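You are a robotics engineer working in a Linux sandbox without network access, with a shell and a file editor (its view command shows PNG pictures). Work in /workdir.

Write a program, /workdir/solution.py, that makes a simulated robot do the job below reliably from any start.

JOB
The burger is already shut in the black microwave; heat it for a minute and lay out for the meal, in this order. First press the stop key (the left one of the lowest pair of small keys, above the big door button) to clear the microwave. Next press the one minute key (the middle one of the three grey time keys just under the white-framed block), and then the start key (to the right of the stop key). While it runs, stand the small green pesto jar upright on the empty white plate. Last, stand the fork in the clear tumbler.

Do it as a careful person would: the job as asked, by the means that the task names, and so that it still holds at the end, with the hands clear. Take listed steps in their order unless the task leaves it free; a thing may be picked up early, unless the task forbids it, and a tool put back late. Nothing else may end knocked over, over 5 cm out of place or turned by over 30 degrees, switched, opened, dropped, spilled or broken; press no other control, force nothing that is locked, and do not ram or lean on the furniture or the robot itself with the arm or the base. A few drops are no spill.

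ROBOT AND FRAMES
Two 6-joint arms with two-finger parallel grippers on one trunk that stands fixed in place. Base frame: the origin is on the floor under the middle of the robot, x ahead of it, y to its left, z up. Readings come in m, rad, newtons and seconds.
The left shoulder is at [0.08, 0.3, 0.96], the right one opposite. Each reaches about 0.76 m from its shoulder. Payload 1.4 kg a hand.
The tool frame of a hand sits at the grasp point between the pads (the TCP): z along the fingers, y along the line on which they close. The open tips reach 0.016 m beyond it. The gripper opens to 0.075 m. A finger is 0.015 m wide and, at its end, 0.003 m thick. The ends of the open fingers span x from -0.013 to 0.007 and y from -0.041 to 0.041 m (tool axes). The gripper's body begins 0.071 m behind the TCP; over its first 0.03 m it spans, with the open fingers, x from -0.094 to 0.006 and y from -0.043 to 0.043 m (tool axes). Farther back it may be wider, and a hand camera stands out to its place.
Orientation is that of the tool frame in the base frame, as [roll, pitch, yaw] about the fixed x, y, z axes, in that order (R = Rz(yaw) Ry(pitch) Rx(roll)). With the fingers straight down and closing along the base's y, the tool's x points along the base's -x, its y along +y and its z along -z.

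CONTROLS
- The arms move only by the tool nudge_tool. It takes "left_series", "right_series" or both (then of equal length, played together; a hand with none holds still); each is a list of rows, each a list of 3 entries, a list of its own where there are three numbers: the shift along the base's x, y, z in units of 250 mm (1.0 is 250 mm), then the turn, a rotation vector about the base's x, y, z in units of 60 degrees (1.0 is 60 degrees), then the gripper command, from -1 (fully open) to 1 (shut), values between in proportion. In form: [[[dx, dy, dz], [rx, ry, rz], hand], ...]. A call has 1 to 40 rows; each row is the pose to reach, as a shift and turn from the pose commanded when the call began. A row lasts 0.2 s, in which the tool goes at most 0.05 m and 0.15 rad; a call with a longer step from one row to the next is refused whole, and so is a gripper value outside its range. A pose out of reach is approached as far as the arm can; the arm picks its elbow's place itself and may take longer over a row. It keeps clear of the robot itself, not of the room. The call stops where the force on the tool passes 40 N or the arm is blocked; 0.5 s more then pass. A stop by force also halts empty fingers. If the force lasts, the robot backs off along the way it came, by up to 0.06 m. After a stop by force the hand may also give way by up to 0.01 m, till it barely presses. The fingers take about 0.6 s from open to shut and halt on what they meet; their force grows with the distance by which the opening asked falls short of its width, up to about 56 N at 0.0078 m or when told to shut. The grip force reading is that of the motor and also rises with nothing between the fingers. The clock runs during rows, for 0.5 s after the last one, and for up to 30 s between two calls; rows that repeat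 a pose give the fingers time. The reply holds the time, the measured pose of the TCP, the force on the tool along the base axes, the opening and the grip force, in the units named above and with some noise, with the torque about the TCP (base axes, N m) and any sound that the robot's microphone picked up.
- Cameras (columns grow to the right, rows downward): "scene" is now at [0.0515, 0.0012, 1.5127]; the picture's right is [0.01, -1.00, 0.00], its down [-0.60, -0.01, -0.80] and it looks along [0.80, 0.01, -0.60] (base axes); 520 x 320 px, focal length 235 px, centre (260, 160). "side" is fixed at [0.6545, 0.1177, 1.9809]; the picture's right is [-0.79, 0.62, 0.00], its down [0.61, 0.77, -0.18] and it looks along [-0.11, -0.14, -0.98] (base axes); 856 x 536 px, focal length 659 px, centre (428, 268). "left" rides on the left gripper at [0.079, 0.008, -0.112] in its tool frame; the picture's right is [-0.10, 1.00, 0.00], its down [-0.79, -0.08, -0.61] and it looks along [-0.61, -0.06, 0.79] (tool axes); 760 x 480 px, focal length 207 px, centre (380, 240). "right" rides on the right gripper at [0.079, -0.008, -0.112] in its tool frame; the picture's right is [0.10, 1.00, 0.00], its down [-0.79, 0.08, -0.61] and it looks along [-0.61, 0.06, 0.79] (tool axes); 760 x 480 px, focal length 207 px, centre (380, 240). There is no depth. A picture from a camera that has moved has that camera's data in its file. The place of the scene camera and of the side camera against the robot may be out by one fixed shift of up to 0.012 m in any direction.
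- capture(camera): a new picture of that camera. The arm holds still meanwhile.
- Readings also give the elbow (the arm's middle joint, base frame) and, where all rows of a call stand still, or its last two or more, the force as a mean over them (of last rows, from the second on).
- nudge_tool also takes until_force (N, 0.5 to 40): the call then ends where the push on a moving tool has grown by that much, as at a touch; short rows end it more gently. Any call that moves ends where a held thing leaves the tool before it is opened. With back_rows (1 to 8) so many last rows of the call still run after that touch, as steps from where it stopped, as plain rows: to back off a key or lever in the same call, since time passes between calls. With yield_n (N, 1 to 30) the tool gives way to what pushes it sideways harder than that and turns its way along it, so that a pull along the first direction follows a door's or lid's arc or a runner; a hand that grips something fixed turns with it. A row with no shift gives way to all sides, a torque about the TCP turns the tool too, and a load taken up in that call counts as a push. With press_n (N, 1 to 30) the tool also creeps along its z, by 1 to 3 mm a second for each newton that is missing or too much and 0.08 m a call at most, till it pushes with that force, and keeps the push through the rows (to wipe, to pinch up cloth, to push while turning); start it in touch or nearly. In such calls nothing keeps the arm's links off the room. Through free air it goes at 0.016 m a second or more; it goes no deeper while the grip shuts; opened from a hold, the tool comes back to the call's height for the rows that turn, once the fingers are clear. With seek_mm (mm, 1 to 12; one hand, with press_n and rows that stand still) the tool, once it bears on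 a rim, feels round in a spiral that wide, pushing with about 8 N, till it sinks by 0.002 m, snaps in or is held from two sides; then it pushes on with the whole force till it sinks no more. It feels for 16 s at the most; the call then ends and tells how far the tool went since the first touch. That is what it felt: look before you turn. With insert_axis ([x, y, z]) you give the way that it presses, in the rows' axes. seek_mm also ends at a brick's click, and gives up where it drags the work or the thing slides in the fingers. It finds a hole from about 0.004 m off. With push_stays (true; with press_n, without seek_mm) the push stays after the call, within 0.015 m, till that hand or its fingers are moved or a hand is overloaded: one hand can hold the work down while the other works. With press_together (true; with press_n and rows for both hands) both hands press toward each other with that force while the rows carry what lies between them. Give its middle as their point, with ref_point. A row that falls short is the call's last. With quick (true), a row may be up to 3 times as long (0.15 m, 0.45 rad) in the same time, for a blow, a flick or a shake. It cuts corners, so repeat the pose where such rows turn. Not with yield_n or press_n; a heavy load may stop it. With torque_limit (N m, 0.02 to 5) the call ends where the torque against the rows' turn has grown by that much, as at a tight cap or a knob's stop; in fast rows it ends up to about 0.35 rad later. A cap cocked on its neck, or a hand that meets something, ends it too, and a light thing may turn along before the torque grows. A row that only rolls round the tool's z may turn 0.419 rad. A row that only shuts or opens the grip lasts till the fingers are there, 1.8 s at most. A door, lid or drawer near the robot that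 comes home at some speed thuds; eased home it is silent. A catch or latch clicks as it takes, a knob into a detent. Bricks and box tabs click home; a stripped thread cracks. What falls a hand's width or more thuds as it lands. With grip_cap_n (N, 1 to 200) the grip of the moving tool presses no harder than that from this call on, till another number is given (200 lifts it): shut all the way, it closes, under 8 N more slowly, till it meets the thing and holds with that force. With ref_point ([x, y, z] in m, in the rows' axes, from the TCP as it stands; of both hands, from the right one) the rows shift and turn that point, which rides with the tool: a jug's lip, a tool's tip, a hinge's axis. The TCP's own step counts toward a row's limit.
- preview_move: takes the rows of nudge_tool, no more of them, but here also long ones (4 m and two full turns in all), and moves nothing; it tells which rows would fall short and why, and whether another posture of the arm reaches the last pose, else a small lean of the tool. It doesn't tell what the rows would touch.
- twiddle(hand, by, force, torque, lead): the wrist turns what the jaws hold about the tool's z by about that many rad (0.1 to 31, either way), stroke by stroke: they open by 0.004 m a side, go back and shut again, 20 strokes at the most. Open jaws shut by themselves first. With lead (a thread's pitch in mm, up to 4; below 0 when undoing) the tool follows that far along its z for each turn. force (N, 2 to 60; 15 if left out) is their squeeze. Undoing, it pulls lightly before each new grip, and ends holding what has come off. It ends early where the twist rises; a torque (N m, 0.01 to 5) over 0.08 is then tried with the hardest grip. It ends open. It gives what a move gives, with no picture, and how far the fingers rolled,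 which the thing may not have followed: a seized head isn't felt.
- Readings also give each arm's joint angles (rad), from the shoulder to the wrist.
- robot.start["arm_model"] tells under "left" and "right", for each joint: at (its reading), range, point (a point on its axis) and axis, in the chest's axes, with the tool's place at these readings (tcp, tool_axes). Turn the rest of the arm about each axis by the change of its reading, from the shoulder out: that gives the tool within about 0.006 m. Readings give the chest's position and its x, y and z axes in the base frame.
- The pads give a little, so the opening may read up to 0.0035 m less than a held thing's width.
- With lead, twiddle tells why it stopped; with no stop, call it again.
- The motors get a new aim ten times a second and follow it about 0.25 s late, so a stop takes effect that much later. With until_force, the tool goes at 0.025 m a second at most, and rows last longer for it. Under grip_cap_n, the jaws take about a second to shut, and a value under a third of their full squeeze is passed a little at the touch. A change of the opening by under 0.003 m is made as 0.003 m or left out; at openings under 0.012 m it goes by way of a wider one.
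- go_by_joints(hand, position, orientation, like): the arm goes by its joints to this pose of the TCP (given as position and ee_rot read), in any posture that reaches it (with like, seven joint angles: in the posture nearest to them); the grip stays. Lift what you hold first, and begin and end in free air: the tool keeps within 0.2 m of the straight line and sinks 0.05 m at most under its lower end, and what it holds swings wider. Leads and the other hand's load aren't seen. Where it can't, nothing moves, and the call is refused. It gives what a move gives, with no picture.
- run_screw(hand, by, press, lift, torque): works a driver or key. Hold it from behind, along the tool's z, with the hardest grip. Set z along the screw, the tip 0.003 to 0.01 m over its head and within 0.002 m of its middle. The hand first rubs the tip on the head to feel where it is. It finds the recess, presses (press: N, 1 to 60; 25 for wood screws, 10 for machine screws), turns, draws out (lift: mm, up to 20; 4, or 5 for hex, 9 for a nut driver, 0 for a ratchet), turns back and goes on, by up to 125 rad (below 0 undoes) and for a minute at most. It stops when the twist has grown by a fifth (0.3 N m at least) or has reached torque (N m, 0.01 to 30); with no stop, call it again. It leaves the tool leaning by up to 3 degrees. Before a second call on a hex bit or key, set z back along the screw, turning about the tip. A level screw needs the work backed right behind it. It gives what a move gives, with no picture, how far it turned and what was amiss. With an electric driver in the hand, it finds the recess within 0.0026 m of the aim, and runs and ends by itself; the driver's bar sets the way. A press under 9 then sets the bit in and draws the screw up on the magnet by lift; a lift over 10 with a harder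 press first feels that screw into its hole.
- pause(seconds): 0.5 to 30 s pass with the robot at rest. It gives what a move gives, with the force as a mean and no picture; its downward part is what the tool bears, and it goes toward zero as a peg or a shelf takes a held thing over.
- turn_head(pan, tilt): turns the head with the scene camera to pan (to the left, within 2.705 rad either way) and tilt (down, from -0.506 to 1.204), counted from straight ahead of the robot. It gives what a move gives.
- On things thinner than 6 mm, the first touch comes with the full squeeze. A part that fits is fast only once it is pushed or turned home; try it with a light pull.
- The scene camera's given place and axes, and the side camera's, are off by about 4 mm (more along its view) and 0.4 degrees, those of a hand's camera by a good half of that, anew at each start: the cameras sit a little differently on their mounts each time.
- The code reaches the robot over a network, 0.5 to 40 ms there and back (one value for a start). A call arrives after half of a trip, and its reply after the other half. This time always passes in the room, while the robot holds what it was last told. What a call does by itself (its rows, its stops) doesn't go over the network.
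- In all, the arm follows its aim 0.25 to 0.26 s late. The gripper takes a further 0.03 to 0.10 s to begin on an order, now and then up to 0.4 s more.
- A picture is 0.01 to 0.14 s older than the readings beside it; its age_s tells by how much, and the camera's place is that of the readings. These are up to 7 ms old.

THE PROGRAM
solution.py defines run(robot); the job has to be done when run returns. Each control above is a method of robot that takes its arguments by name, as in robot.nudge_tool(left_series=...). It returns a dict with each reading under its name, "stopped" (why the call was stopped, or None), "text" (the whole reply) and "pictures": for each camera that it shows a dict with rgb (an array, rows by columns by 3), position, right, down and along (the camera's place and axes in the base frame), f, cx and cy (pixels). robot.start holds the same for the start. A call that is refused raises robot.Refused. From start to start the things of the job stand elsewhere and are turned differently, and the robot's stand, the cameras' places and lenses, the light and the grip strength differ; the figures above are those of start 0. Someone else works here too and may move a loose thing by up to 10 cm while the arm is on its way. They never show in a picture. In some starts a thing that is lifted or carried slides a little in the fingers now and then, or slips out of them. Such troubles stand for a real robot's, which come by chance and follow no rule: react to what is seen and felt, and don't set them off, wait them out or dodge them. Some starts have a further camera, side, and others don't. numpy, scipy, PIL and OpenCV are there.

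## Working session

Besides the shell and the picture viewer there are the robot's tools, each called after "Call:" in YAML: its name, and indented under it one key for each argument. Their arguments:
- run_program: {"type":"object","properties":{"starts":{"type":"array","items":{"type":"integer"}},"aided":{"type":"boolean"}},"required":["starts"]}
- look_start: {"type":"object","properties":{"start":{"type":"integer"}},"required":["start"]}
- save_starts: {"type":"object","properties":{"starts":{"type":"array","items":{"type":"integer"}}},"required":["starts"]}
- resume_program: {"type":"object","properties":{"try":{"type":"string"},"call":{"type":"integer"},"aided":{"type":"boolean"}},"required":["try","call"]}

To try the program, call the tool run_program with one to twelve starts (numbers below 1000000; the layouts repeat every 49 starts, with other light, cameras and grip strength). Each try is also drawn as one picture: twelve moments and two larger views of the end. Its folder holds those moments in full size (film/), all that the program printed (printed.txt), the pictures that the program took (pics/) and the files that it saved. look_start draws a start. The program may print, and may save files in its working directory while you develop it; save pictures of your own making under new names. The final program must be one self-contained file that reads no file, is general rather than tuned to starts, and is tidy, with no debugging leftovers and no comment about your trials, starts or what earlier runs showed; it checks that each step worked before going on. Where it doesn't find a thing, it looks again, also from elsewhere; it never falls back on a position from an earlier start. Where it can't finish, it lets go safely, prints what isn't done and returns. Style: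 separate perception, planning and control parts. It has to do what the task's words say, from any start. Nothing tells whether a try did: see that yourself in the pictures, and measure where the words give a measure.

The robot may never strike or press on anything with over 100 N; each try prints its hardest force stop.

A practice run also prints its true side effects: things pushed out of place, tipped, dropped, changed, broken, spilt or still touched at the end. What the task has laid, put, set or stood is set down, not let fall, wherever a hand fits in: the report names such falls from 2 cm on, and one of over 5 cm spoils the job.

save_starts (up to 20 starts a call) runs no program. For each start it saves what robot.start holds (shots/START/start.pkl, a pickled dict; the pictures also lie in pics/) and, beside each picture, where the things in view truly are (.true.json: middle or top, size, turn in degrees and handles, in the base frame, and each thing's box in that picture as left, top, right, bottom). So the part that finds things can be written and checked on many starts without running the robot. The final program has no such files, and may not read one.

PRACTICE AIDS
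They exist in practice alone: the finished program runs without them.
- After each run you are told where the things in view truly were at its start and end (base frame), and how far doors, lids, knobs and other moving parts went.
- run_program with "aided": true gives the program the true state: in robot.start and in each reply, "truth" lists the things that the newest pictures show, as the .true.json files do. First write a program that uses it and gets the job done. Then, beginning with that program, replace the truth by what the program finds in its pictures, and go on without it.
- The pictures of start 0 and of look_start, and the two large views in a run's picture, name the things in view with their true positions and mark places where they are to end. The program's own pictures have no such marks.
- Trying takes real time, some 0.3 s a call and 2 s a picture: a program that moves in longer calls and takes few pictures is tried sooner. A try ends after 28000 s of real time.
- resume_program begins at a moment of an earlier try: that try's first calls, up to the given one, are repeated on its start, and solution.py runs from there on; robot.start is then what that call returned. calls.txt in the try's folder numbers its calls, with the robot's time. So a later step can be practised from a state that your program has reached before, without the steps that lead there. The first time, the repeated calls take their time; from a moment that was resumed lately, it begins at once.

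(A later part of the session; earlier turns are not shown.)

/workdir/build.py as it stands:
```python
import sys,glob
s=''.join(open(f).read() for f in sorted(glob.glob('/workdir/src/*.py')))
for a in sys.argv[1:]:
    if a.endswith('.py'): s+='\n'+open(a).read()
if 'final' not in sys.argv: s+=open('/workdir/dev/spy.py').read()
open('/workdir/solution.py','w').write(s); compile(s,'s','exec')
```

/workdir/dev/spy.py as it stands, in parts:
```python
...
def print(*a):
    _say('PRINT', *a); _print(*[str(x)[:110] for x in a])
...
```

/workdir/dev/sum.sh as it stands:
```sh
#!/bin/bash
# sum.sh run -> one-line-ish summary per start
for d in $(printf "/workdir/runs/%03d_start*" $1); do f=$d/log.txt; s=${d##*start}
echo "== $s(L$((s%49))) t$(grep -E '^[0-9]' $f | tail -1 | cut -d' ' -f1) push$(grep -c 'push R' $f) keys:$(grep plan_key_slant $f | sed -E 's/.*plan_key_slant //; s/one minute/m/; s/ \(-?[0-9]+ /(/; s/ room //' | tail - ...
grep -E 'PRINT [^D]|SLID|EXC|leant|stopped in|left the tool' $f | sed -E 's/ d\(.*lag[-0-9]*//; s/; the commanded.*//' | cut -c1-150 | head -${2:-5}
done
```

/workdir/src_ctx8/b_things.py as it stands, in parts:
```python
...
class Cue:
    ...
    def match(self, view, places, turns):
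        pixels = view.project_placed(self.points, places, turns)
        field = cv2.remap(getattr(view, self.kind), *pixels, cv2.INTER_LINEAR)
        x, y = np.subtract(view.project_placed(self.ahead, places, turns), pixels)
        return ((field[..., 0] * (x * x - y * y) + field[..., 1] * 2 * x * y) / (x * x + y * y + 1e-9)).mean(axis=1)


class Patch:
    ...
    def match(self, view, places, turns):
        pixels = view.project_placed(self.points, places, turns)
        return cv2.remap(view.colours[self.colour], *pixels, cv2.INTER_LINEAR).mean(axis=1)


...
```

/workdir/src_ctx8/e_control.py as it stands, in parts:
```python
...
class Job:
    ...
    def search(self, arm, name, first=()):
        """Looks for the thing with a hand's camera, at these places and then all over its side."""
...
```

Call:
run_program:
  starts: [200949,200950,200954,200956,200960,200963,200967,200969,200970,200971,200976,200977]

```text
start 200949: the program ran to its end; ended at 159 s after 174 calls; force stops 0; side effects: none; picture: runs/029_start200949/film.png
truly, at the start (base frame, m): stop key middle [0.804, -0.289, 0.976], slid to -0.0 (shut 0.0, open 0.001); start key middle [0.793, -0.327, 0.977], slid to -0.0 (shut 0.0, open 0.001); green pesto jar middle [0.568, -0.17, 0.943], turned 44.0 degrees; side plate middle [0.533, 0.007, 0.91], turned 175.0 degrees; fork middle [0.523, 0.346, 0.911], turned 0.0 degrees; tumbler middle [0.546, 0.201, 0.946], turned -136.0 degrees; lid middle [0.568, -0.17, 0.983], turned 44.0 degrees; top drawer middle [0.592, 0.467, 0.779], slid to 0.0 (shut 0.0, open 0.475); second drawer middle [0.592, 0.467, 0.635], slid to 0.0 (shut 0.0, open 0.475); right cupboard door middle [0.394, -0.135, 0.51], turned to 0.0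 degrees (shut 0.0, open 108.0); pasta bag middle [0.714, -0.409, 0.962], turned -180.0 degrees
truly, at the end (base frame, m): stop key middle [0.804, -0.289, 0.976], slid to -0.0 (shut 0.0, open 0.001); one min key middle [0.798, -0.309, 1.046], slid to -0.0 (shut 0.0, open 0.001); start key middle [0.793, -0.327, 0.977], slid to -0.0 (shut 0.0, open 0.001); green pesto jar middle [0.534, 0.011, 0.949], turned 60.0 degrees; side plate middle [0.533, 0.007, 0.91], turned 175.0 degrees; fork middle [0.576, 0.197, 0.988], turned -8.0 degrees; tumbler middle [0.546, 0.201, 0.946], turned -136.0 degrees
truly, parts that move: stop key slides from 0 (shut) to 1 (open) mm: -0 at the start, -0 to -0 on the way, -0 at the end; start key slides from 0 (shut) to 1 (open) mm: -0 at the start, -0 to -0 on the way, -0 at the end; top drawer slides from 0 (shut) to 475 (open) mm: 0 at the start, 0 to 0 on the way, 0 at the end; second drawer slides from 0 (shut) to 475 (open) mm: 0 at the start, 0 to 0 on the way, 0 at the end; right cupboard door turns from 0 (shut) to 108 (open) degrees: 0 at the start, 0 to 0 on the way, 0 at the end; one min key slides from 0 (shut) to 1 (open) mm: -0 at the start, -0 to -0 on the way, -0 at the end; thaw by weight key slides from 0 (shut) to 1 (open) mm: -0 at the start, -0 to -0 on the way, -0 at the end; pizza key slides from 0 (shut) to 1 (open) mm: -0 at the start, -0 to -0 on the way, -0 at the end
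Done.

start 200950: the program ran to its end; ended at 104 s after 117 calls; force stops 0; side effects: none; picture: runs/029_start200950/film.png
truly, at the start (base frame, m): stop key middle [0.804, -0.289, 0.976], slid to -0.0 (shut 0.0, open 0.001); one min key middle [0.798, -0.309, 1.046], slid to -0.0 (shut 0.0, open 0.001); start key middle [0.793, -0.327, 0.977], slid to -0.0 (shut 0.0, open 0.001); green pesto jar middle [0.505, -0.189, 0.943], turned 100.0 degrees; side plate middle [0.49, -0.005, 0.91], turned -94.0 degrees; fork middle [0.579, 0.196, 0.911], turned -165.0 degrees; tumbler middle [0.497, 0.311, 0.946], turned 93.0 degrees; lid middle [0.505, -0.189, 0.983], turned 100.0 degrees; top drawer middle [0.592, 0.467, 0.779], slid to 0.0 (shut 0.0, open 0.475); second drawer middle [0.592, 0.467, 0.635], slid to 0.0 (shut 0.0, open 0.475); right cupboard door middle [0.394, -0.135, 0.51], turned to 0.0 degrees (shut 0.0, open 108.0); pasta bag middle [0.714, -0.409, 0.962], turned -180.0 degrees
truly, at the end (base frame, m): stop key middle [0.804, -0.289, 0.976], slid to -0.0 (shut 0.0, open 0.001); one min key middle [0.798, -0.309, 1.046], slid to -0.0 (shut 0.0, open 0.001); start key middle [0.793, -0.327, 0.977], slid to -0.0 (shut 0.0, open 0.001); green pesto jar middle [0.496, 0.005, 0.949], turned 120.0 degrees; side plate middle [0.49, -0.005, 0.91], turned -94.0 degrees; fork middle [0.522, 0.301, 0.991], turned -175.0 degrees; tumbler middle [0.49, 0.303, 0.946], turned 91.0 degrees
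truly, parts that move: stop key slides from 0 (shut) to 1 (open) mm: -0 at the start, -0 to -0 on the way, -0 at the end; one min key slides from 0 (shut) to 1 (open) mm: -0 at the start, -0 to -0 on the way, -0 at the end; start key slides from 0 (shut) to 1 (open) mm: -0 at the start, -0 to -0 on the way, -0 at the end; top drawer slides from 0 (shut) to 475 (open) mm: 0 at the start, 0 to 0 on the way, 0 at the end; second drawer slides from 0 (shut) to 475 (open) mm: 0 at the start, 0 to 0 on the way, 0 at the end; right cupboard door turns from 0 (shut) to 108 (open) degrees: 0 at the start, 0 to 0 on the way, 0 at the end; thaw by weight key slides from 0 (shut) to 1 (open) mm: -0 at the start, -0 to -0 on the way, -0 at the end; pizza key slides from 0 (shut) to 1 (open) mm: -0 at the start, -0 to -0 on the way, -0 at the end
Done.

start 200954: the program ran to its end; ended at 107 s after 120 calls; force stops 0; side effects: none; picture: runs/029_start200954/film.png
truly, at the start (base frame, m): stop key middle [0.804, -0.289, 0.976], slid to -0.0 (shut 0.0, open 0.001); one min key middle [0.798, -0.309, 1.046], slid to -0.0 (shut 0.0, open 0.001); start key middle [0.793, -0.327, 0.977], slid to -0.0 (shut 0.0, open 0.001); green pesto jar middle [0.535, -0.206, 0.943], turned -12.0 degrees; side plate middle [0.584, 0.013, 0.91], turned 82.0 degrees; fork middle [0.465, 0.367, 0.911], turned -30.0 degrees; tumbler middle [0.59, 0.24, 0.946], turned -37.0 degrees; lid middle [0.535, -0.206, 0.983], turned -12.0 degrees; top drawer middle [0.592, 0.467, 0.779], slid to 0.0 (shut 0.0, open 0.475); second drawer middle [0.592, 0.467, 0.635], slid to 0.0 (shut 0.0, open 0.475); right cupboard door middle [0.394, -0.135, 0.51], turned to 0.0 degrees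 (shut 0.0, open 108.0); pasta bag middle [0.714, -0.409, 0.962], turned -180.0 degrees
truly, at the end (base frame, m): stop key middle [0.804, -0.289, 0.976], slid to -0.0 (shut 0.0, open 0.001); one min key middle [0.798, -0.309, 1.046], slid to -0.0 (shut 0.0, open 0.001); start key middle [0.793, -0.327, 0.977], slid to -0.0 (shut 0.0, open 0.001); green pesto jar middle [0.586, 0.011, 0.949], turned 10.0 degrees; side plate middle [0.584, 0.013, 0.91], turned 82.0 degrees; fork middle [0.619, 0.236, 0.989], turned -4.0 degrees; tumbler middle [0.59, 0.24, 0.946], turned -37.0 degrees
truly, parts that move: stop key slides from 0 (shut) to 1 (open) mm: -0 at the start, -0 to -0 on the way, -0 at the end; one min key slides from 0 (shut) to 1 (open) mm: -0 at the start, -0 to -0 on the way, -0 at the end; start key slides from 0 (shut) to 1 (open) mm: -0 at the start, -0 to -0 on the way, -0 at the end; top drawer slides from 0 (shut) to 475 (open) mm: 0 at the start, 0 to 0 on the way, 0 at the end; second drawer slides from 0 (shut) to 475 (open) mm: 0 at the start, 0 to 0 on the way, 0 at the end; right cupboard door turns from 0 (shut) to 108 (open) degrees: 0 at the start, 0 to 0 on the way, 0 at the end; thaw by weight key slides from 0 (shut) to 1 (open) mm: -0 at the start, -0 to -0 on the way, -0 at the end; pizza key slides from 0 (shut) to 1 (open) mm: -0 at the start, -0 to -0 on the way, -0 at the end
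Done.

start 200956: the program ran to its end; ended at 111 s after 118 calls; force stops 0; side effects: none; picture: runs/029_start200956/film.png
truly, at the start (base frame, m): stop key middle [0.804, -0.389, 0.976], slid to -0.0 (shut 0.0, open 0.001); start key middle [0.793, -0.427, 0.977], slid to -0.0 (shut 0.0, open 0.001); green pesto jar middle [0.56, -0.264, 0.943], turned -30.0 degrees; side plate middle [0.529, -0.1, 0.91], turned 94.0 degrees; fork middle [0.413, 0.224, 0.911], turned 109.0 degrees; tumbler middle [0.519, 0.111, 0.946], turned 173.0 degrees; lid middle [0.56, -0.264, 0.983], turned -30.0 degrees; top drawer middle [0.592, 0.367, 0.779], slid to 0.0 (shut 0.0, open 0.475); second drawer middle [0.592, 0.367, 0.635], slid to 0.0 (shut 0.0, open 0.475); right cupboard door middle [0.394, -0.235, 0.51], turned to 0.0 degrees (shut 0.0, open 108.0)
truly, at the end (base frame, m): stop key middle [0.804, -0.389, 0.976], slid to -0.0 (shut 0.0, open 0.001); one min key middle [0.798, -0.409, 1.046], slid to -0.0 (shut 0.0, open 0.001); start key middle [0.793, -0.427, 0.977], slid to -0.0 (shut 0.0, open 0.001); green pesto jar middle [0.526, -0.1, 0.949], turned -4.0 degrees; side plate middle [0.529, -0.1, 0.91], turned 94.0 degrees; fork middle [0.547, 0.1, 0.989], turned -20.0 degrees; tumbler middle [0.519, 0.111, 0.946], turned 174.0 degrees; lid middle [0.526, -0.1, 0.989], turned -4.0 degrees
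truly, parts that move: stop key slides from 0 (shut) to 1 (open) mm: -0 at the start, -0 to -0 on the way, -0 at the end; start key slides from 0 (shut) to 1 (open) mm: -0 at the start, -0 to -0 on the way, -0 at the end; top drawer slides from 0 (shut) to 475 (open) mm: 0 at the start, 0 to 0 on the way, 0 at the end; second drawer slides from 0 (shut) to 475 (open) mm: 0 at the start, 0 to 0 on the way, 0 at the end; right cupboard door turns from 0 (shut) to 108 (open) degrees: 0 at the start, 0 to 0 on the way, 0 at the end; one min key slides from 0 (shut) to 1 (open) mm: -0 at the start, -0 to -0 on the way, -0 at the end; thaw by weight key slides from 0 (shut) to 1 (open) mm: -0 at the start, -0 to -0 on the way, -0 at the end; pizza key slides from 0 (shut) to 1 (open) mm: -0 at the start, -0 to -0 on the way, -0 at the end
Done.

start 200960: the program ran to its end; ended at 103 s after 118 calls; force stops 0; side effects: none; picture: runs/029_start200960/film.png
truly, at the start (base frame, m): stop key middle [0.804, -0.289, 0.976], slid to -0.0 (shut 0.0, open 0.001); one min key middle [0.798, -0.309, 1.046], slid to -0.0 (shut 0.0, open 0.001); start key middle [0.793, -0.327, 0.977], slid to -0.0 (shut 0.0, open 0.001); green pesto jar middle [0.496, -0.171, 0.943], turned -30.0 degrees; side plate middle [0.527, 0.065, 0.91], turned 95.0 degrees; fork middle [0.451, 0.3, 0.911], turned 33.0 degrees; tumbler middle [0.61, 0.258, 0.946], turned 101.0 degrees; lid middle [0.496, -0.171, 0.983], turned -30.0 degrees; top drawer middle [0.592, 0.467, 0.779], slid to 0.0 (shut 0.0, open 0.475); second drawer middle [0.592, 0.467, 0.635], slid to 0.0 (shut 0.0, open 0.475); right cupboard door middle [0.394, -0.135, 0.51], turned to 0.0 degrees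 (shut 0.0, open 108.0); pasta bag middle [0.714, -0.409, 0.962], turned -180.0 degrees
truly, at the end (base frame, m): stop key middle [0.804, -0.289, 0.976], slid to -0.0 (shut 0.0, open 0.001); one min key middle [0.798, -0.309, 1.046], slid to -0.0 (shut 0.0, open 0.001); start key middle [0.793, -0.327, 0.977], slid to -0.0 (shut 0.0, open 0.001); green pesto jar middle [0.527, 0.063, 0.949], turned -7.0 degrees; side plate middle [0.527, 0.065, 0.91], turned 95.0 degrees; fork middle [0.64, 0.256, 0.988], turned -3.0 degrees; tumbler middle [0.61, 0.258, 0.946], turned 101.0 degrees
truly, parts that move: stop key slides from 0 (shut) to 1 (open) mm: -0 at the start, -0 to -0 on the way, -0 at the end; one min key slides from 0 (shut) to 1 (open) mm: -0 at the start, -0 to -0 on the way, -0 at the end; start key slides from 0 (shut) to 1 (open) mm: -0 at the start, -0 to -0 on the way, -0 at the end; top drawer slides from 0 (shut) to 475 (open) mm: 0 at the start, 0 to 0 on the way, 0 at the end; second drawer slides from 0 (shut) to 475 (open) mm: 0 at the start, 0 to 0 on the way, 0 at the end; right cupboard door turns from 0 (shut) to 108 (open) degrees: 0 at the start, 0 to 0 on the way, 0 at the end; pizza key slides from 0 (shut) to 1 (open) mm: -0 at the start, -0 to -0 on the way, -0 at the end; thaw by weight key slides from 0 (shut) to 1 (open) mm: -0 at the start, -0 to -0 on the way, -0 at the end
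Done.

start 200963: the program ran to its end; ended at 107 s after 119 calls; force stops 0; side effects: none; picture: runs/029_start200963/film.png
truly, at the start (base frame, m): one min key middle [0.798, -0.359, 1.046], slid to -0.0 (shut 0.0, open 0.001); green pesto jar middle [0.524, -0.254, 0.943], turned -58.0 degrees; side plate middle [0.531, -0.042, 0.91], turned -80.0 degrees; fork middle [0.442, 0.207, 0.911], turned -117.0 degrees; tumbler middle [0.586, 0.267, 0.946], turned -105.0 degrees; lid middle [0.524, -0.254, 0.983], turned -58.0 degrees; top drawer middle [0.592, 0.417, 0.779], slid to 0.0 (shut 0.0, open 0.475); second drawer middle [0.592, 0.417, 0.635], slid to 0.0 (shut 0.0, open 0.475); right cupboard door middle [0.394, -0.185, 0.51], turned to 0.0 degrees (shut 0.0, open 108.0); pasta bag middle [0.714, -0.459, 0.962], turned -180.0 degrees
truly, at the end (base frame, m): stop key middle [0.804, -0.339, 0.976], slid to -0.0 (shut 0.0, open 0.001); one min key middle [0.798, -0.359, 1.046], slid to -0.0 (shut 0.0, open 0.001); start key middle [0.793, -0.377, 0.977], slid to -0.0 (shut 0.0, open 0.001); green pesto jar middle [0.53, -0.044, 0.949], turned -47.0 degrees; side plate middle [0.531, -0.042, 0.91], turned -80.0 degrees; fork middle [0.616, 0.266, 0.988], turned -2.0 degrees; tumbler middle [0.586, 0.267, 0.946], turned -104.0 degrees; lid middle [0.53, -0.044, 0.989], turned -47.0 degrees
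truly, parts that move: one min key slides from 0 (shut) to 1 (open) mm: -0 at the start, -0 to -0 on the way, -0 at the end; top drawer slides from 0 (shut) to 475 (open) mm: 0 at the start, 0 to 0 on the way, 0 at the end; second drawer slides from 0 (shut) to 475 (open) mm: 0 at the start, 0 to 0 on the way, 0 at the end; right cupboard door turns from 0 (shut) to 108 (open) degrees: 0 at the start, 0 to 0 on the way, 0 at the end; stop key slides from 0 (shut) to 1 (open) mm: -0 at the start, -0 to -0 on the way, -0 at the end; start key slides from 0 (shut) to 1 (open) mm: -0 at the start, -0 to -0 on the way, -0 at the end; pizza key slides from 0 (shut) to 1 (open) mm: -0 at the start, -0 to -0 on the way, -0 at the end; ready meal key slides from 0 (shut) to 1 (open) mm: -0 at the start, -0 to -0 on the way, -0 at the end
Done.

start 200967: the program ran to its end; ended at 104 s after 114 calls; force stops 0; side effects: none; picture: runs/029_start200967/film.png
truly, at the start (base frame, m): stop key middle [0.804, -0.389, 0.976], slid to -0.0 (shut 0.0, open 0.001); one min key middle [0.798, -0.409, 1.046], slid to -0.0 (shut 0.0, open 0.001); start key middle [0.793, -0.427, 0.977], slid to -0.0 (shut 0.0, open 0.001); green pesto jar middle [0.599, -0.292, 0.943], turned -55.0 degrees; side plate middle [0.452, -0.055, 0.91], turned 4.0 degrees; fork middle [0.465, 0.192, 0.911], turned 112.0 degrees; tumbler middle [0.59, 0.11, 0.946], turned -90.0 degrees; lid middle [0.599, -0.292, 0.983], turned -55.0 degrees; top drawer middle [0.592, 0.367, 0.779], slid to 0.0 (shut 0.0, open 0.475); second drawer middle [0.592, 0.367, 0.635], slid to 0.0 (shut 0.0, open 0.475); right cupboard door middle [0.394, -0.235, 0.51], turned to 0.0 degrees (shut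 0.0, open 108.0)
truly, at the end (base frame, m): stop key middle [0.804, -0.389, 0.976], slid to -0.0 (shut 0.0, open 0.001); one min key middle [0.798, -0.409, 1.046], slid to -0.0 (shut 0.0, open 0.001); start key middle [0.793, -0.427, 0.977], slid to -0.0 (shut 0.0, open 0.001); green pesto jar middle [0.449, -0.057, 0.949], turned -24.0 degrees; side plate middle [0.452, -0.055, 0.91], turned 4.0 degrees; fork middle [0.619, 0.1, 0.99], turned 159.0 degrees; tumbler middle [0.59, 0.11, 0.946], turned -90.0 degrees; lid middle [0.449, -0.057, 0.989], turned -24.0 degrees
truly, parts that move: stop key slides from 0 (shut) to 1 (open) mm: -0 at the start, -0 to -0 on the way, -0 at the end; one min key slides from 0 (shut) to 1 (open) mm: -0 at the start, -0 to -0 on the way, -0 at the end; start key slides from 0 (shut) to 1 (open) mm: -0 at the start, -0 to -0 on the way, -0 at the end; top drawer slides from 0 (shut) to 475 (open) mm: 0 at the start, 0 to 0 on the way, 0 at the end; second drawer slides from 0 (shut) to 475 (open) mm: 0 at the start, 0 to 0 on the way, 0 at the end; right cupboard door turns from 0 (shut) to 108 (open) degrees: 0 at the start, 0 to 0 on the way, 0 at the end; baked potato key slides from 0 (shut) to 1 (open) mm: -0 at the start, -0 to -0 on the way, -0 at the end; pizza key slides from 0 (shut) to 1 (open) mm: -0 at the start, -0 to -0 on the way, -0 at the end
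Done.

start 200969: the program ran to its end; ended at 104 s after 117 calls; force stops 0; side effects: none; picture: runs/029_start200969/film.png
truly, at the start (base frame, m): stop key middle [0.754, -0.289, 0.976], slid to -0.0 (shut 0.0, open 0.001); one min key middle [0.748, -0.309, 1.046], slid to -0.0 (shut 0.0, open 0.001); start key middle [0.743, -0.327, 0.977], slid to -0.0 (shut 0.0, open 0.001); green pesto jar middle [0.388, -0.12, 0.943], turned -106.0 degrees; side plate middle [0.511, 0.048, 0.91], turned 5.0 degrees; fork middle [0.345, 0.216, 0.911], turned -105.0 degrees; tumbler middle [0.444, 0.298, 0.946], turned 177.0 degrees; pasta bag middle [0.664, -0.409, 0.962], turned -180.0 degrees; lid middle [0.388, -0.12, 0.983], turned -107.0 degrees; microwave wall switch middle [0.666, -0.439, 1.046], turned to 10.0 degrees (shut -10.0, open 10.0); ten sec key middle [0.742, -0.329, 1.046], slid to -0.0 (shut 0.0, open 0.001); weight up key middle [0.744, -0.324, 1.012], slid to -0.0 (shut 0.0, open 0.001); ready meal key middle [0.742, -0.329, 1.065], slid to -0.0 (shut 0.0, open 0.001); time of day key middle [0.744, -0.324, 0.997], slid to -0.0 (shut 0.0, open 0.001); cook power key middle [0.748, -0.309, 1.031], slid to -0.0 (shut 0.0, open 0.001); pizza key middle [0.742, -0.329, 1.081], slid to -0.0 (shut 0.0, open 0.001)
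truly, at the end (base frame, m): stop key middle [0.754, -0.289, 0.976], slid to -0.0 (shut 0.0, open 0.001); one min key middle [0.748, -0.309, 1.046], slid to -0.0 (shut 0.0, open 0.001); start key middle [0.743, -0.327, 0.977], slid to -0.0 (shut 0.0, open 0.001); green pesto jar middle [0.514, 0.051, 0.949], turned -96.0 degrees; side plate middle [0.511, 0.048, 0.91], turned 4.0 degrees; fork middle [0.474, 0.297, 0.988], turned -2.0 degrees; tumbler middle [0.444, 0.298, 0.946], turned 177.0 degrees; microwave wall switch middle [0.666, -0.439, 1.046], turned to 10.0 degrees (shut -10.0, open 10.0); pasta bag middle [0.664, -0.409, 0.962], turned -180.0 degrees
truly, parts that move: stop key slides from 0 (shut) to 1 (open) mm: -0 at the start, -0 to -0 on the way, -0 at the end; one min key slides from 0 (shut) to 1 (open) mm: -0 at the start, -0 to -0 on the way, -0 at the end; start key slides from 0 (shut) to 1 (open) mm: -0 at the start, -0 to -0 on the way, -0 at the end; microwave wall switch turns from -10 (shut) to 10 (open) degrees: 10 at the start, 10 to 10 on the way, 10 at the end; ten sec key slides from 0 (shut) to 1 (open) mm: -0 at the start, -0 to -0 on the way, -0 at the end; weight up key slides from 0 (shut) to 1 (open) mm: -0 at the start, -0 to -0 on the way, -0 at the end; ready meal key slides from 0 (shut) to 1 (open) mm: -0 at the start, -0 to -0 on the way, -0 at the end; time of day key slides from 0 (shut) to 1 (open) mm: -0 at the start, -0 to -0 on the way, -0 at the end
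Done.

start 200970: the program ran to its end; ended at 124 s after 133 calls; force stops 0; side effects: none; picture: runs/029_start200970/film.png
truly, at the start (base frame, m): stop key middle [0.754, -0.289, 0.976], slid to -0.0 (shut 0.0, open 0.001); one min key middle [0.748, -0.309, 1.046], slid to -0.0 (shut 0.0, open 0.001); start key middle [0.743, -0.327, 0.977], slid to -0.0 (shut 0.0, open 0.001); green pesto jar middle [0.463, -0.228, 0.943], turned -45.0 degrees; side plate middle [0.457, 0.001, 0.91], turned 116.0 degrees; fork middle [0.477, 0.339, 0.911], turned -12.0 degrees; tumbler middle [0.54, 0.21, 0.946], turned -90.0 degrees; lid middle [0.463, -0.228, 0.983], turned -45.0 degrees; pasta bag middle [0.664, -0.409, 0.962], turned -180.0 degrees; microwave wall switch middle [0.666, -0.439, 1.046], turned to 10.0 degrees (shut -10.0, open 10.0); ten sec key middle [0.742, -0.329, 1.046], slid to -0.0 (shut 0.0, open 0.001); ready meal key middle [0.742, -0.329, 1.065], slid to -0.0 (shut 0.0, open 0.001); weight up key middle [0.744, -0.324, 1.012], slid to -0.0 (shut 0.0, open 0.001); time of day key middle [0.744, -0.324, 0.997], slid to -0.0 (shut 0.0, open 0.001); pizza key middle [0.742, -0.329, 1.081], slid to -0.0 (shut 0.0, open 0.001); cook power key middle [0.748, -0.309, 1.031], slid to -0.0 (shut 0.0, open 0.001)
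truly, at the end (base frame, m): stop key middle [0.754, -0.289, 0.976], slid to -0.0 (shut 0.0, open 0.001); one min key middle [0.748, -0.309, 1.046], slid to -0.0 (shut 0.0, open 0.001); start key middle [0.743, -0.327, 0.977], slid to -0.0 (shut 0.0, open 0.001); green pesto jar middle [0.46, 0.007, 0.949], turned -19.0 degrees; side plate middle [0.457, 0.001, 0.91], turned 116.0 degrees; fork middle [0.562, 0.2, 0.989], turned -4.0 degrees; tumbler middle [0.533, 0.206, 0.946], turned -95.0 degrees; microwave wall switch middle [0.666, -0.439, 1.046], turned to 10.0 degrees (shut -10.0, open 10.0); lid middle [0.46, 0.007, 0.989], turned -19.0 degrees
truly, parts that move: stop key slides from 0 (shut) to 1 (open) mm: -0 at the start, -0 to -0 on the way, -0 at the end; one min key slides from 0 (shut) to 1 (open) mm: -0 at the start, -0 to -0 on the way, -0 at the end; start key slides from 0 (shut) to 1 (open) mm: -0 at the start, -0 to -0 on the way, -0 at the end; microwave wall switch turns from -10 (shut) to 10 (open) degrees: 10 at the start, 10 to 10 on the way, 10 at the end; ten sec key slides from 0 (shut) to 1 (open) mm: -0 at the start, -0 to -0 on the way, -0 at the end; ready meal key slides from 0 (shut) to 1 (open) mm: -0 at the start, -0 to -0 on the way, -0 at the end; weight up key slides from 0 (shut) to 1 (open) mm: -0 at the start, -0 to -0 on the way, -0 at the end; time of day key slides from 0 (shut) to 1 (open) mm: -0 at the start, -0 to -0 on the way, -0 at the end
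Done.

start 200971: the program ran to its end; ended at 164 s after 157 calls; force stops 0; side effects: none; picture: runs/029_start200971/film.png
truly, at the start (base frame, m): stop key middle [0.804, -0.389, 0.976], slid to -0.0 (shut 0.0, open 0.001); one min key middle [0.798, -0.409, 1.046], slid to -0.0 (shut 0.0, open 0.001); start key middle [0.793, -0.427, 0.977], slid to -0.0 (shut 0.0, open 0.001); green pesto jar middle [0.475, -0.273, 0.943], turned -21.0 degrees; side plate middle [0.532, -0.083, 0.91], turned 0.0 degrees; fork middle [0.433, 0.118, 0.911], turned 137.0 degrees; tumbler middle [0.59, 0.11, 0.946], turned -90.0 degrees; lid middle [0.475, -0.273, 0.983], turned -21.0 degrees; top drawer middle [0.592, 0.367, 0.779], slid to 0.0 (shut 0.0, open 0.475); second drawer middle [0.592, 0.367, 0.635], slid to 0.0 (shut 0.0, open 0.475); right cupboard door middle [0.394, -0.235, 0.51], turned to 0.0 degrees (shut 0.0, open 108.0)
truly, at the end (base frame, m): stop key middle [0.804, -0.389, 0.976], slid to -0.0 (shut 0.0, open 0.001); one min key middle [0.798, -0.409, 1.046], slid to -0.0 (shut 0.0, open 0.001); start key middle [0.793, -0.427, 0.977], slid to -0.0 (shut 0.0, open 0.001); green pesto jar middle [0.531, -0.079, 0.949], turned -9.0 degrees; side plate middle [0.532, -0.083, 0.91], turned 0.0 degrees; fork middle [0.62, 0.1, 0.99], turned 160.0 degrees; tumbler middle [0.59, 0.11, 0.946], turned -90.0 degrees; lid middle [0.531, -0.079, 0.989], turned -9.0 degrees
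truly, parts that move: stop key slides from 0 (shut) to 1 (open) mm: -0 at the start, -0 to -0 on the way, -0 at the end; one min key slides from 0 (shut) to 1 (open) mm: -0 at the start, -0 to -0 on the way, -0 at the end; start key slides from 0 (shut) to 1 (open) mm: -0 at the start, -0 to -0 on the way, -0 at the end; top drawer slides from 0 (shut) to 475 (open) mm: 0 at the start, 0 to 0 on the way, 0 at the end; second drawer slides from 0 (shut) to 475 (open) mm: 0 at the start, 0 to 0 on the way, 0 at the end; right cupboard door turns from 0 (shut) to 108 (open) degrees: 0 at the start, 0 to 0 on the way, 0 at the end; thaw by weight key slides from 0 (shut) to 1 (open) mm: -0 at the start, -0 to -0 on the way, -0 at the end; pizza key slides from 0 (shut) to 1 (open) mm: -0 at the start, -0 to -0 on the way, -0 at the end
Setback: a move was cut short: stopped in row 3 (right hand): the held thing left the tool; the commanded pose
Setback: a move was cut short: stopped in row 4 (left hand): the held thing left the tool; the commanded pose 
Done.

start 200976: the program ran to its end; ended at 108 s after 122 calls; force stops 0; side effects: none; picture: runs/029_start200976/film.png
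truly, at the start (base frame, m): stop key middle [0.804, -0.289, 0.976], slid to -0.0 (shut 0.0, open 0.001); one min key middle [0.798, -0.309, 1.046], slid to -0.0 (shut 0.0, open 0.001); start key middle [0.793, -0.327, 0.977], slid to -0.0 (shut 0.0, open 0.001); green pesto jar middle [0.501, -0.237, 0.943], turned 100.0 degrees; side plate middle [0.483, -0.014, 0.91], turned 3.0 degrees; fork middle [0.494, 0.286, 0.911], turned -108.0 degrees; tumbler middle [0.597, 0.227, 0.946], turned -103.0 degrees; lid middle [0.501, -0.237, 0.983], turned 100.0 degrees; top drawer middle [0.592, 0.467, 0.779], slid to 0.0 (shut 0.0, open 0.475); second drawer middle [0.592, 0.467, 0.635], slid to 0.0 (shut 0.0, open 0.475); right cupboard door middle [0.394, -0.135, 0.51], turned to 0.0 degrees (shut 0.0, open 108.0); pasta bag middle [0.714, -0.409, 0.962], turned -180.0 degrees
truly, at the end (base frame, m): stop key middle [0.804, -0.289, 0.976], slid to -0.0 (shut 0.0, open 0.001); one min key middle [0.798, -0.309, 1.046], slid to -0.0 (shut 0.0, open 0.001); start key middle [0.793, -0.327, 0.977], slid to -0.0 (shut 0.0, open 0.001); green pesto jar middle [0.492, -0.007, 0.949], turned 127.0 degrees; side plate middle [0.483, -0.014, 0.91], turned 3.0 degrees; fork middle [0.628, 0.222, 0.99], turned 171.0 degrees; tumbler middle [0.597, 0.227, 0.946], turned -103.0 degrees; lid middle [0.492, -0.007, 0.989], turned 127.0 degrees
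truly, parts that move: stop key slides from 0 (shut) to 1 (open) mm: -0 at the start, -0 to -0 on the way, -0 at the end; one min key slides from 0 (shut) to 1 (open) mm: -0 at the start, -0 to -0 on the way, -0 at the end; start key slides from 0 (shut) to 1 (open) mm: -0 at the start, -0 to -0 on the way, -0 at the end; top drawer slides from 0 (shut) to 475 (open) mm: 0 at the start, 0 to 0 on the way, 0 at the end; second drawer slides from 0 (shut) to 475 (open) mm: 0 at the start, 0 to 0 on the way, 0 at the end; right cupboard door turns from 0 (shut) to 108 (open) degrees: 0 at the start, 0 to 0 on the way, 0 at the end; thaw by weight key slides from 0 (shut) to 1 (open) mm: -0 at the start, -0 to -0 on the way, -0 at the end; microwave wall switch turns from -10 (shut) to 10 (open) degrees: 10 at the start, 10 to 10 on the way, 10 at the end
Done.

start 200977: the program ran to its end; ended at 139 s after 160 calls; force stops 0; side effects: none; picture: runs/029_start200977/film.png
truly, at the start (base frame, m): stop key middle [0.804, -0.289, 0.976], slid to -0.0 (shut 0.0, open 0.001); one min key middle [0.798, -0.309, 1.046], slid to -0.0 (shut 0.0, open 0.001); start key middle [0.793, -0.327, 0.977], slid to -0.0 (shut 0.0, open 0.001); green pesto jar middle [0.592, -0.2, 0.943], turned -131.0 degrees; side plate middle [0.466, -0.002, 0.91], turned -179.0 degrees; fork middle [0.464, 0.356, 0.911], turned 152.0 degrees; tumbler middle [0.543, 0.164, 0.946], turned -110.0 degrees; lid middle [0.592, -0.2, 0.983], turned -131.0 degrees; top drawer middle [0.592, 0.467, 0.779], slid to 0.0 (shut 0.0, open 0.475); second drawer middle [0.592, 0.467, 0.635], slid to 0.0 (shut 0.0, open 0.475); right cupboard door middle [0.394, -0.135, 0.51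], turned to 0.0 degrees (shut 0.0, open 108.0); pasta bag middle [0.714, -0.409, 0.962], turned -180.0 degrees
truly, at the end (base frame, m): stop key middle [0.804, -0.289, 0.976], slid to -0.0 (shut 0.0, open 0.001); one min key middle [0.798, -0.309, 1.046], slid to -0.0 (shut 0.0, open 0.001); start key middle [0.793, -0.327, 0.977], slid to -0.0 (shut 0.0, open 0.001); green pesto jar middle [0.467, 0.006, 0.949], turned -106.0 degrees; side plate middle [0.466, -0.002, 0.91], turned -179.0 degrees; fork middle [0.575, 0.153, 0.991], turned 163.0 degrees; tumbler middle [0.546, 0.165, 0.946], turned -111.0 degrees; lid middle [0.467, 0.006, 0.989], turned -106.0 degrees
truly, parts that move: stop key slides from 0 (shut) to 1 (open) mm: -0 at the start, -0 to -0 on the way, -0 at the end; one min key slides from 0 (shut) to 1 (open) mm: -0 at the start, -0 to -0 on the way, -0 at the end; start key slides from 0 (shut) to 1 (open) mm: -0 at the start, -0 to -0 on the way, -0 at the end; top drawer slides from 0 (shut) to 475 (open) mm: 0 at the start, 0 to 0 on the way, 0 at the end; second drawer slides from 0 (shut) to 475 (open) mm: 0 at the start, 0 to 0 on the way, 0 at the end; right cupboard door turns from 0 (shut) to 108 (open) degrees: 0 at the start, 0 to 0 on the way, 0 at the end; thaw by weight key slides from 0 (shut) to 1 (open) mm: -0 at the start, -0 to -0 on the way, -0 at the end; pizza key slides from 0 (shut) to 1 (open) mm: -0 at the start, -0 to -0 on the way, -0 at the end
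Done.
```

```bash
cd /workdir; bash dev/sum.sh 29 4 | cut -c1-150 | grep -v "SLID by(.* -\?[0-9])$"; cat > dev/timing.py <<'E'
import glob,sys,re
for r in sys.argv[1:]:
  out=[]
  for f in sorted(glob.glob('/workdir/runs/%03d_start*/log.txt'%int(r))):
    L=[l for l in open(f) if re.match(r'\d',l)]
    k=[i for i,l in enumerate(L) if 'push' in l.split()[1] and 'click' in l]
    j=[l for l in L[k[-1]:] if 'release/set_fingers' in l and re.search(r' w7',l)] if k else []
    p=[l for l in L[k[-1]:] if 'place_jar/set_jar_down' in l] if k else []
    out.append('%s:%dclk/%.0f'%(f.split('start')[1][:-8],len(k),float(p[-1].split()[0])-2-float(L[k[-1]].split()[0])) if p else '-')
  print(*out)
E
python dev/timing.py 25 29
```

```text
== 200949(L0) t158.5 push16 keys:stop(8 95)77 m(8 95)87 start(8 95)44  spare (516 -384 900) bare 0.84 (False,15,0)(False,20,0) stand 0.71
== 200950(L1) t104.1 push16 keys:stop(20 95)29 m(8 95)43 start(17 95)33   (True,30,0) stand 0.78
== 200954(L5) t107.1 push15 keys:stop(14 75)16 m(8 95)43 start(20 95)26   (False,5,0) stand 0.74
== 200956(L7) t111.4 push15 keys:stop(20 95)25 m(8 95)45 start(14 75)25   (False,0,0) stand 0.71
   #28 find_held_jar SLID by(-0 -0 -29)
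   #31 find_held_jar SLID by(0 -0 -10)
== 200960(L11) t103.1 push15 keys:stop(17 95)24 m(8 95)48 start(14 95)28   (False,5,0) stand 0.74
== 200963(L14) t107.2 push15 keys:stop(20 95)24 m(8 95)42 start(20 95)28   (False,0,0) stand 0.60
== 200967(L18) t104.3 push14 keys:stop(14 60)17 m(8 95)47 start(11 75)24   (True,0,-10) stand 0.74
== 200969(L20) t104.3 push15 keys:stop(8 95)55 m(8 95)89 start(8 95)75   (False,0,0) stand 0.69
== 200970(L21) t123.6 push15 keys:stop(20 95)29 m(8 95)43 start(20 95)28   (False,30,0)(False,15,10)(False,20,15) stand 0.70
== 200971(L22) t164.2 push15 keys:stop(17 95)25 m(8 95)45 start(14 95)25   (True,10,0)(True,10,0)(True,25,-10) stand 0.81
44.1 carry_jar/steer R n3 stopped in row 3 (right hand): the held thing left the tool
PRINT Setback: a move was cut short: stopped in row 3 (right hand): the held thing left the tool
   #28 find_held_jar SLID by(0 0 -40)
97.3 stand_fork/take_fork L n4 stopped in row 4 (left hand): the held thing left the tool
== 200976(L27) t107.7 push16 keys:stop(20 95)29 m(8 95)43 start(20 95)28   (True,0,5) stand 0.80
== 200977(L28) t139.4 push15 keys:stop(8 95)67 m(8 95)66 start(8 95)38  spare (543 -391 900) bare 0.81 (True,5,0) stand 0.72
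200902:3clk/33 200904:3clk/29 200906:3clk/28 200908:3clk/31 200912:3clk/37 200915:3clk/32 200916:3clk/32 200919:3clk/30 200923:3clk/30 200924:3clk/28 200937:3clk/60 200948:3clk/38
200949:3clk/36 200950:3clk/28 200954:3clk/28 200956:3clk/30 200960:3clk/27 200963:3clk/27 200967:3clk/28 200969:3clk/28 200970:3clk/30 200971:3clk/42 200976:3clk/31 200977:3clk/32
```

```bash
cd /workdir; for f in $(grep -l "TRUE tumbler" runs/01[67]*/log.txt runs/02[46]*/log.txt); do echo == $f; grep -B1 "TRUE tumbler" $f | sed -E 's/([0-9])\.[0-9]([ )])/\1\2/g' | cut -c1-150 | head -8; done
```

```text
== runs/016_start232/log.txt
141 place_fork/steer L n2 d(-20 4 -33) p(616 216 1039) F(5 -2 1) w8 lag-3 in(25 -6 -13) tilt68/p0
   TRUE tumbler (584 218 946) yaw -176 tilt 0 [0.9, 0.992]
== runs/016_start315/log.txt
141 place_fork/steer L n3 d(-31 7 -30) p(564 201 987) F(6 -2 -0) w6 lag5 in(-23 -7 -17) tilt50/p16
   TRUE tumbler (529 205 946) yaw -95 tilt 0 [0.9, 0.992]
--
   TRUE fork (569 196 988) yaw -5 tilt 46 [0.91, 1.067]
   TRUE tumbler (539 200 946) yaw -104 tilt 0 [0.9, 0.992]
== runs/017_start222/log.txt
138 place_fork/steer L n3 d(-0 -0 -47) p(577 94 1066) F(-2 1 -3) w8 lag1 in(41 -1 5) tilt76/p12
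   TRUE tumbler (541 104 946) yaw -128 tilt 0 [0.9, 0.992]
--
144 place_fork/set_down L n5 d(0 0 41) p(566 96 1027) F(0 -0 -3) w8 lag-3 in(37 1 -6) tilt60/p11
   TRUE tumbler (526 110 946) yaw -128 tilt 0 [0.9, 0.992]
== runs/017_start315/log.txt
100 place_fork/steer L n2 d(-16 3 -30) p(553 204 1004) F(5 -0 1) w6 lag-6 in(-16 -6 -17) tilt65/p20
   TRUE tumbler (536 208 946) yaw -91 tilt 0 [0.9, 0.992]
== runs/024_start222/log.txt
101 place_fork/steer L n3 d(-0 2 -46) p(570 95 1081) F(1 -1 2) w8 lag4 in(36 -1 9) tilt80/p12
   TRUE tumbler (535 108 950) yaw -129 tilt 9 [0.899, 1.002]
102 place_fork/steer L n2 d(-13 6 -31) p(560 98 1044) F(6 -2 2) w8 lag-2 in(37 -1 8) tilt79/p12
   TRUE tumbler (536 105 946) yaw -127 tilt 0 [0.9, 0.992]
== runs/026_start200921/log.txt
150 place_fork/steer L n3 d(-27 5 -32) p(564 204 989) F(6 -2 -0) w6 lag-4 in(-19 -7 -19) tilt49/p16
   TRUE tumbler (524 204 946) yaw -93 tilt 0 [0.9, 0.992]
--
   TRUE fork (568 199 988) yaw 0 tilt 46 [0.91, 1.067]
   TRUE tumbler (538 201 946) yaw -96 tilt 0 [0.9, 0.992]
```

```bash
cd /workdir && python build.py final && python dev/lint.py 120; wc -l solution.py; ls runs | tail -20
```

```text
unused arg plate_shape distance
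1681 lines; >120: 0 >130: 0 >140: 0
['print(f"Setback: {setback}.")', 'print(f"Not done: {\', \'.join(list(steps)[index:])} ({trouble}).")', 'print("Done.")']
1681 solution.py
026_start200905
026_start200907
026_start200911
026_start200914
026_start200920
026_start200921
027_start200914
028_start200901
029_start200949
029_start200950
029_start200954
029_start200956
029_start200960
029_start200963
029_start200967
029_start200969
029_start200970
029_start200971
029_start200976
029_start200977
```

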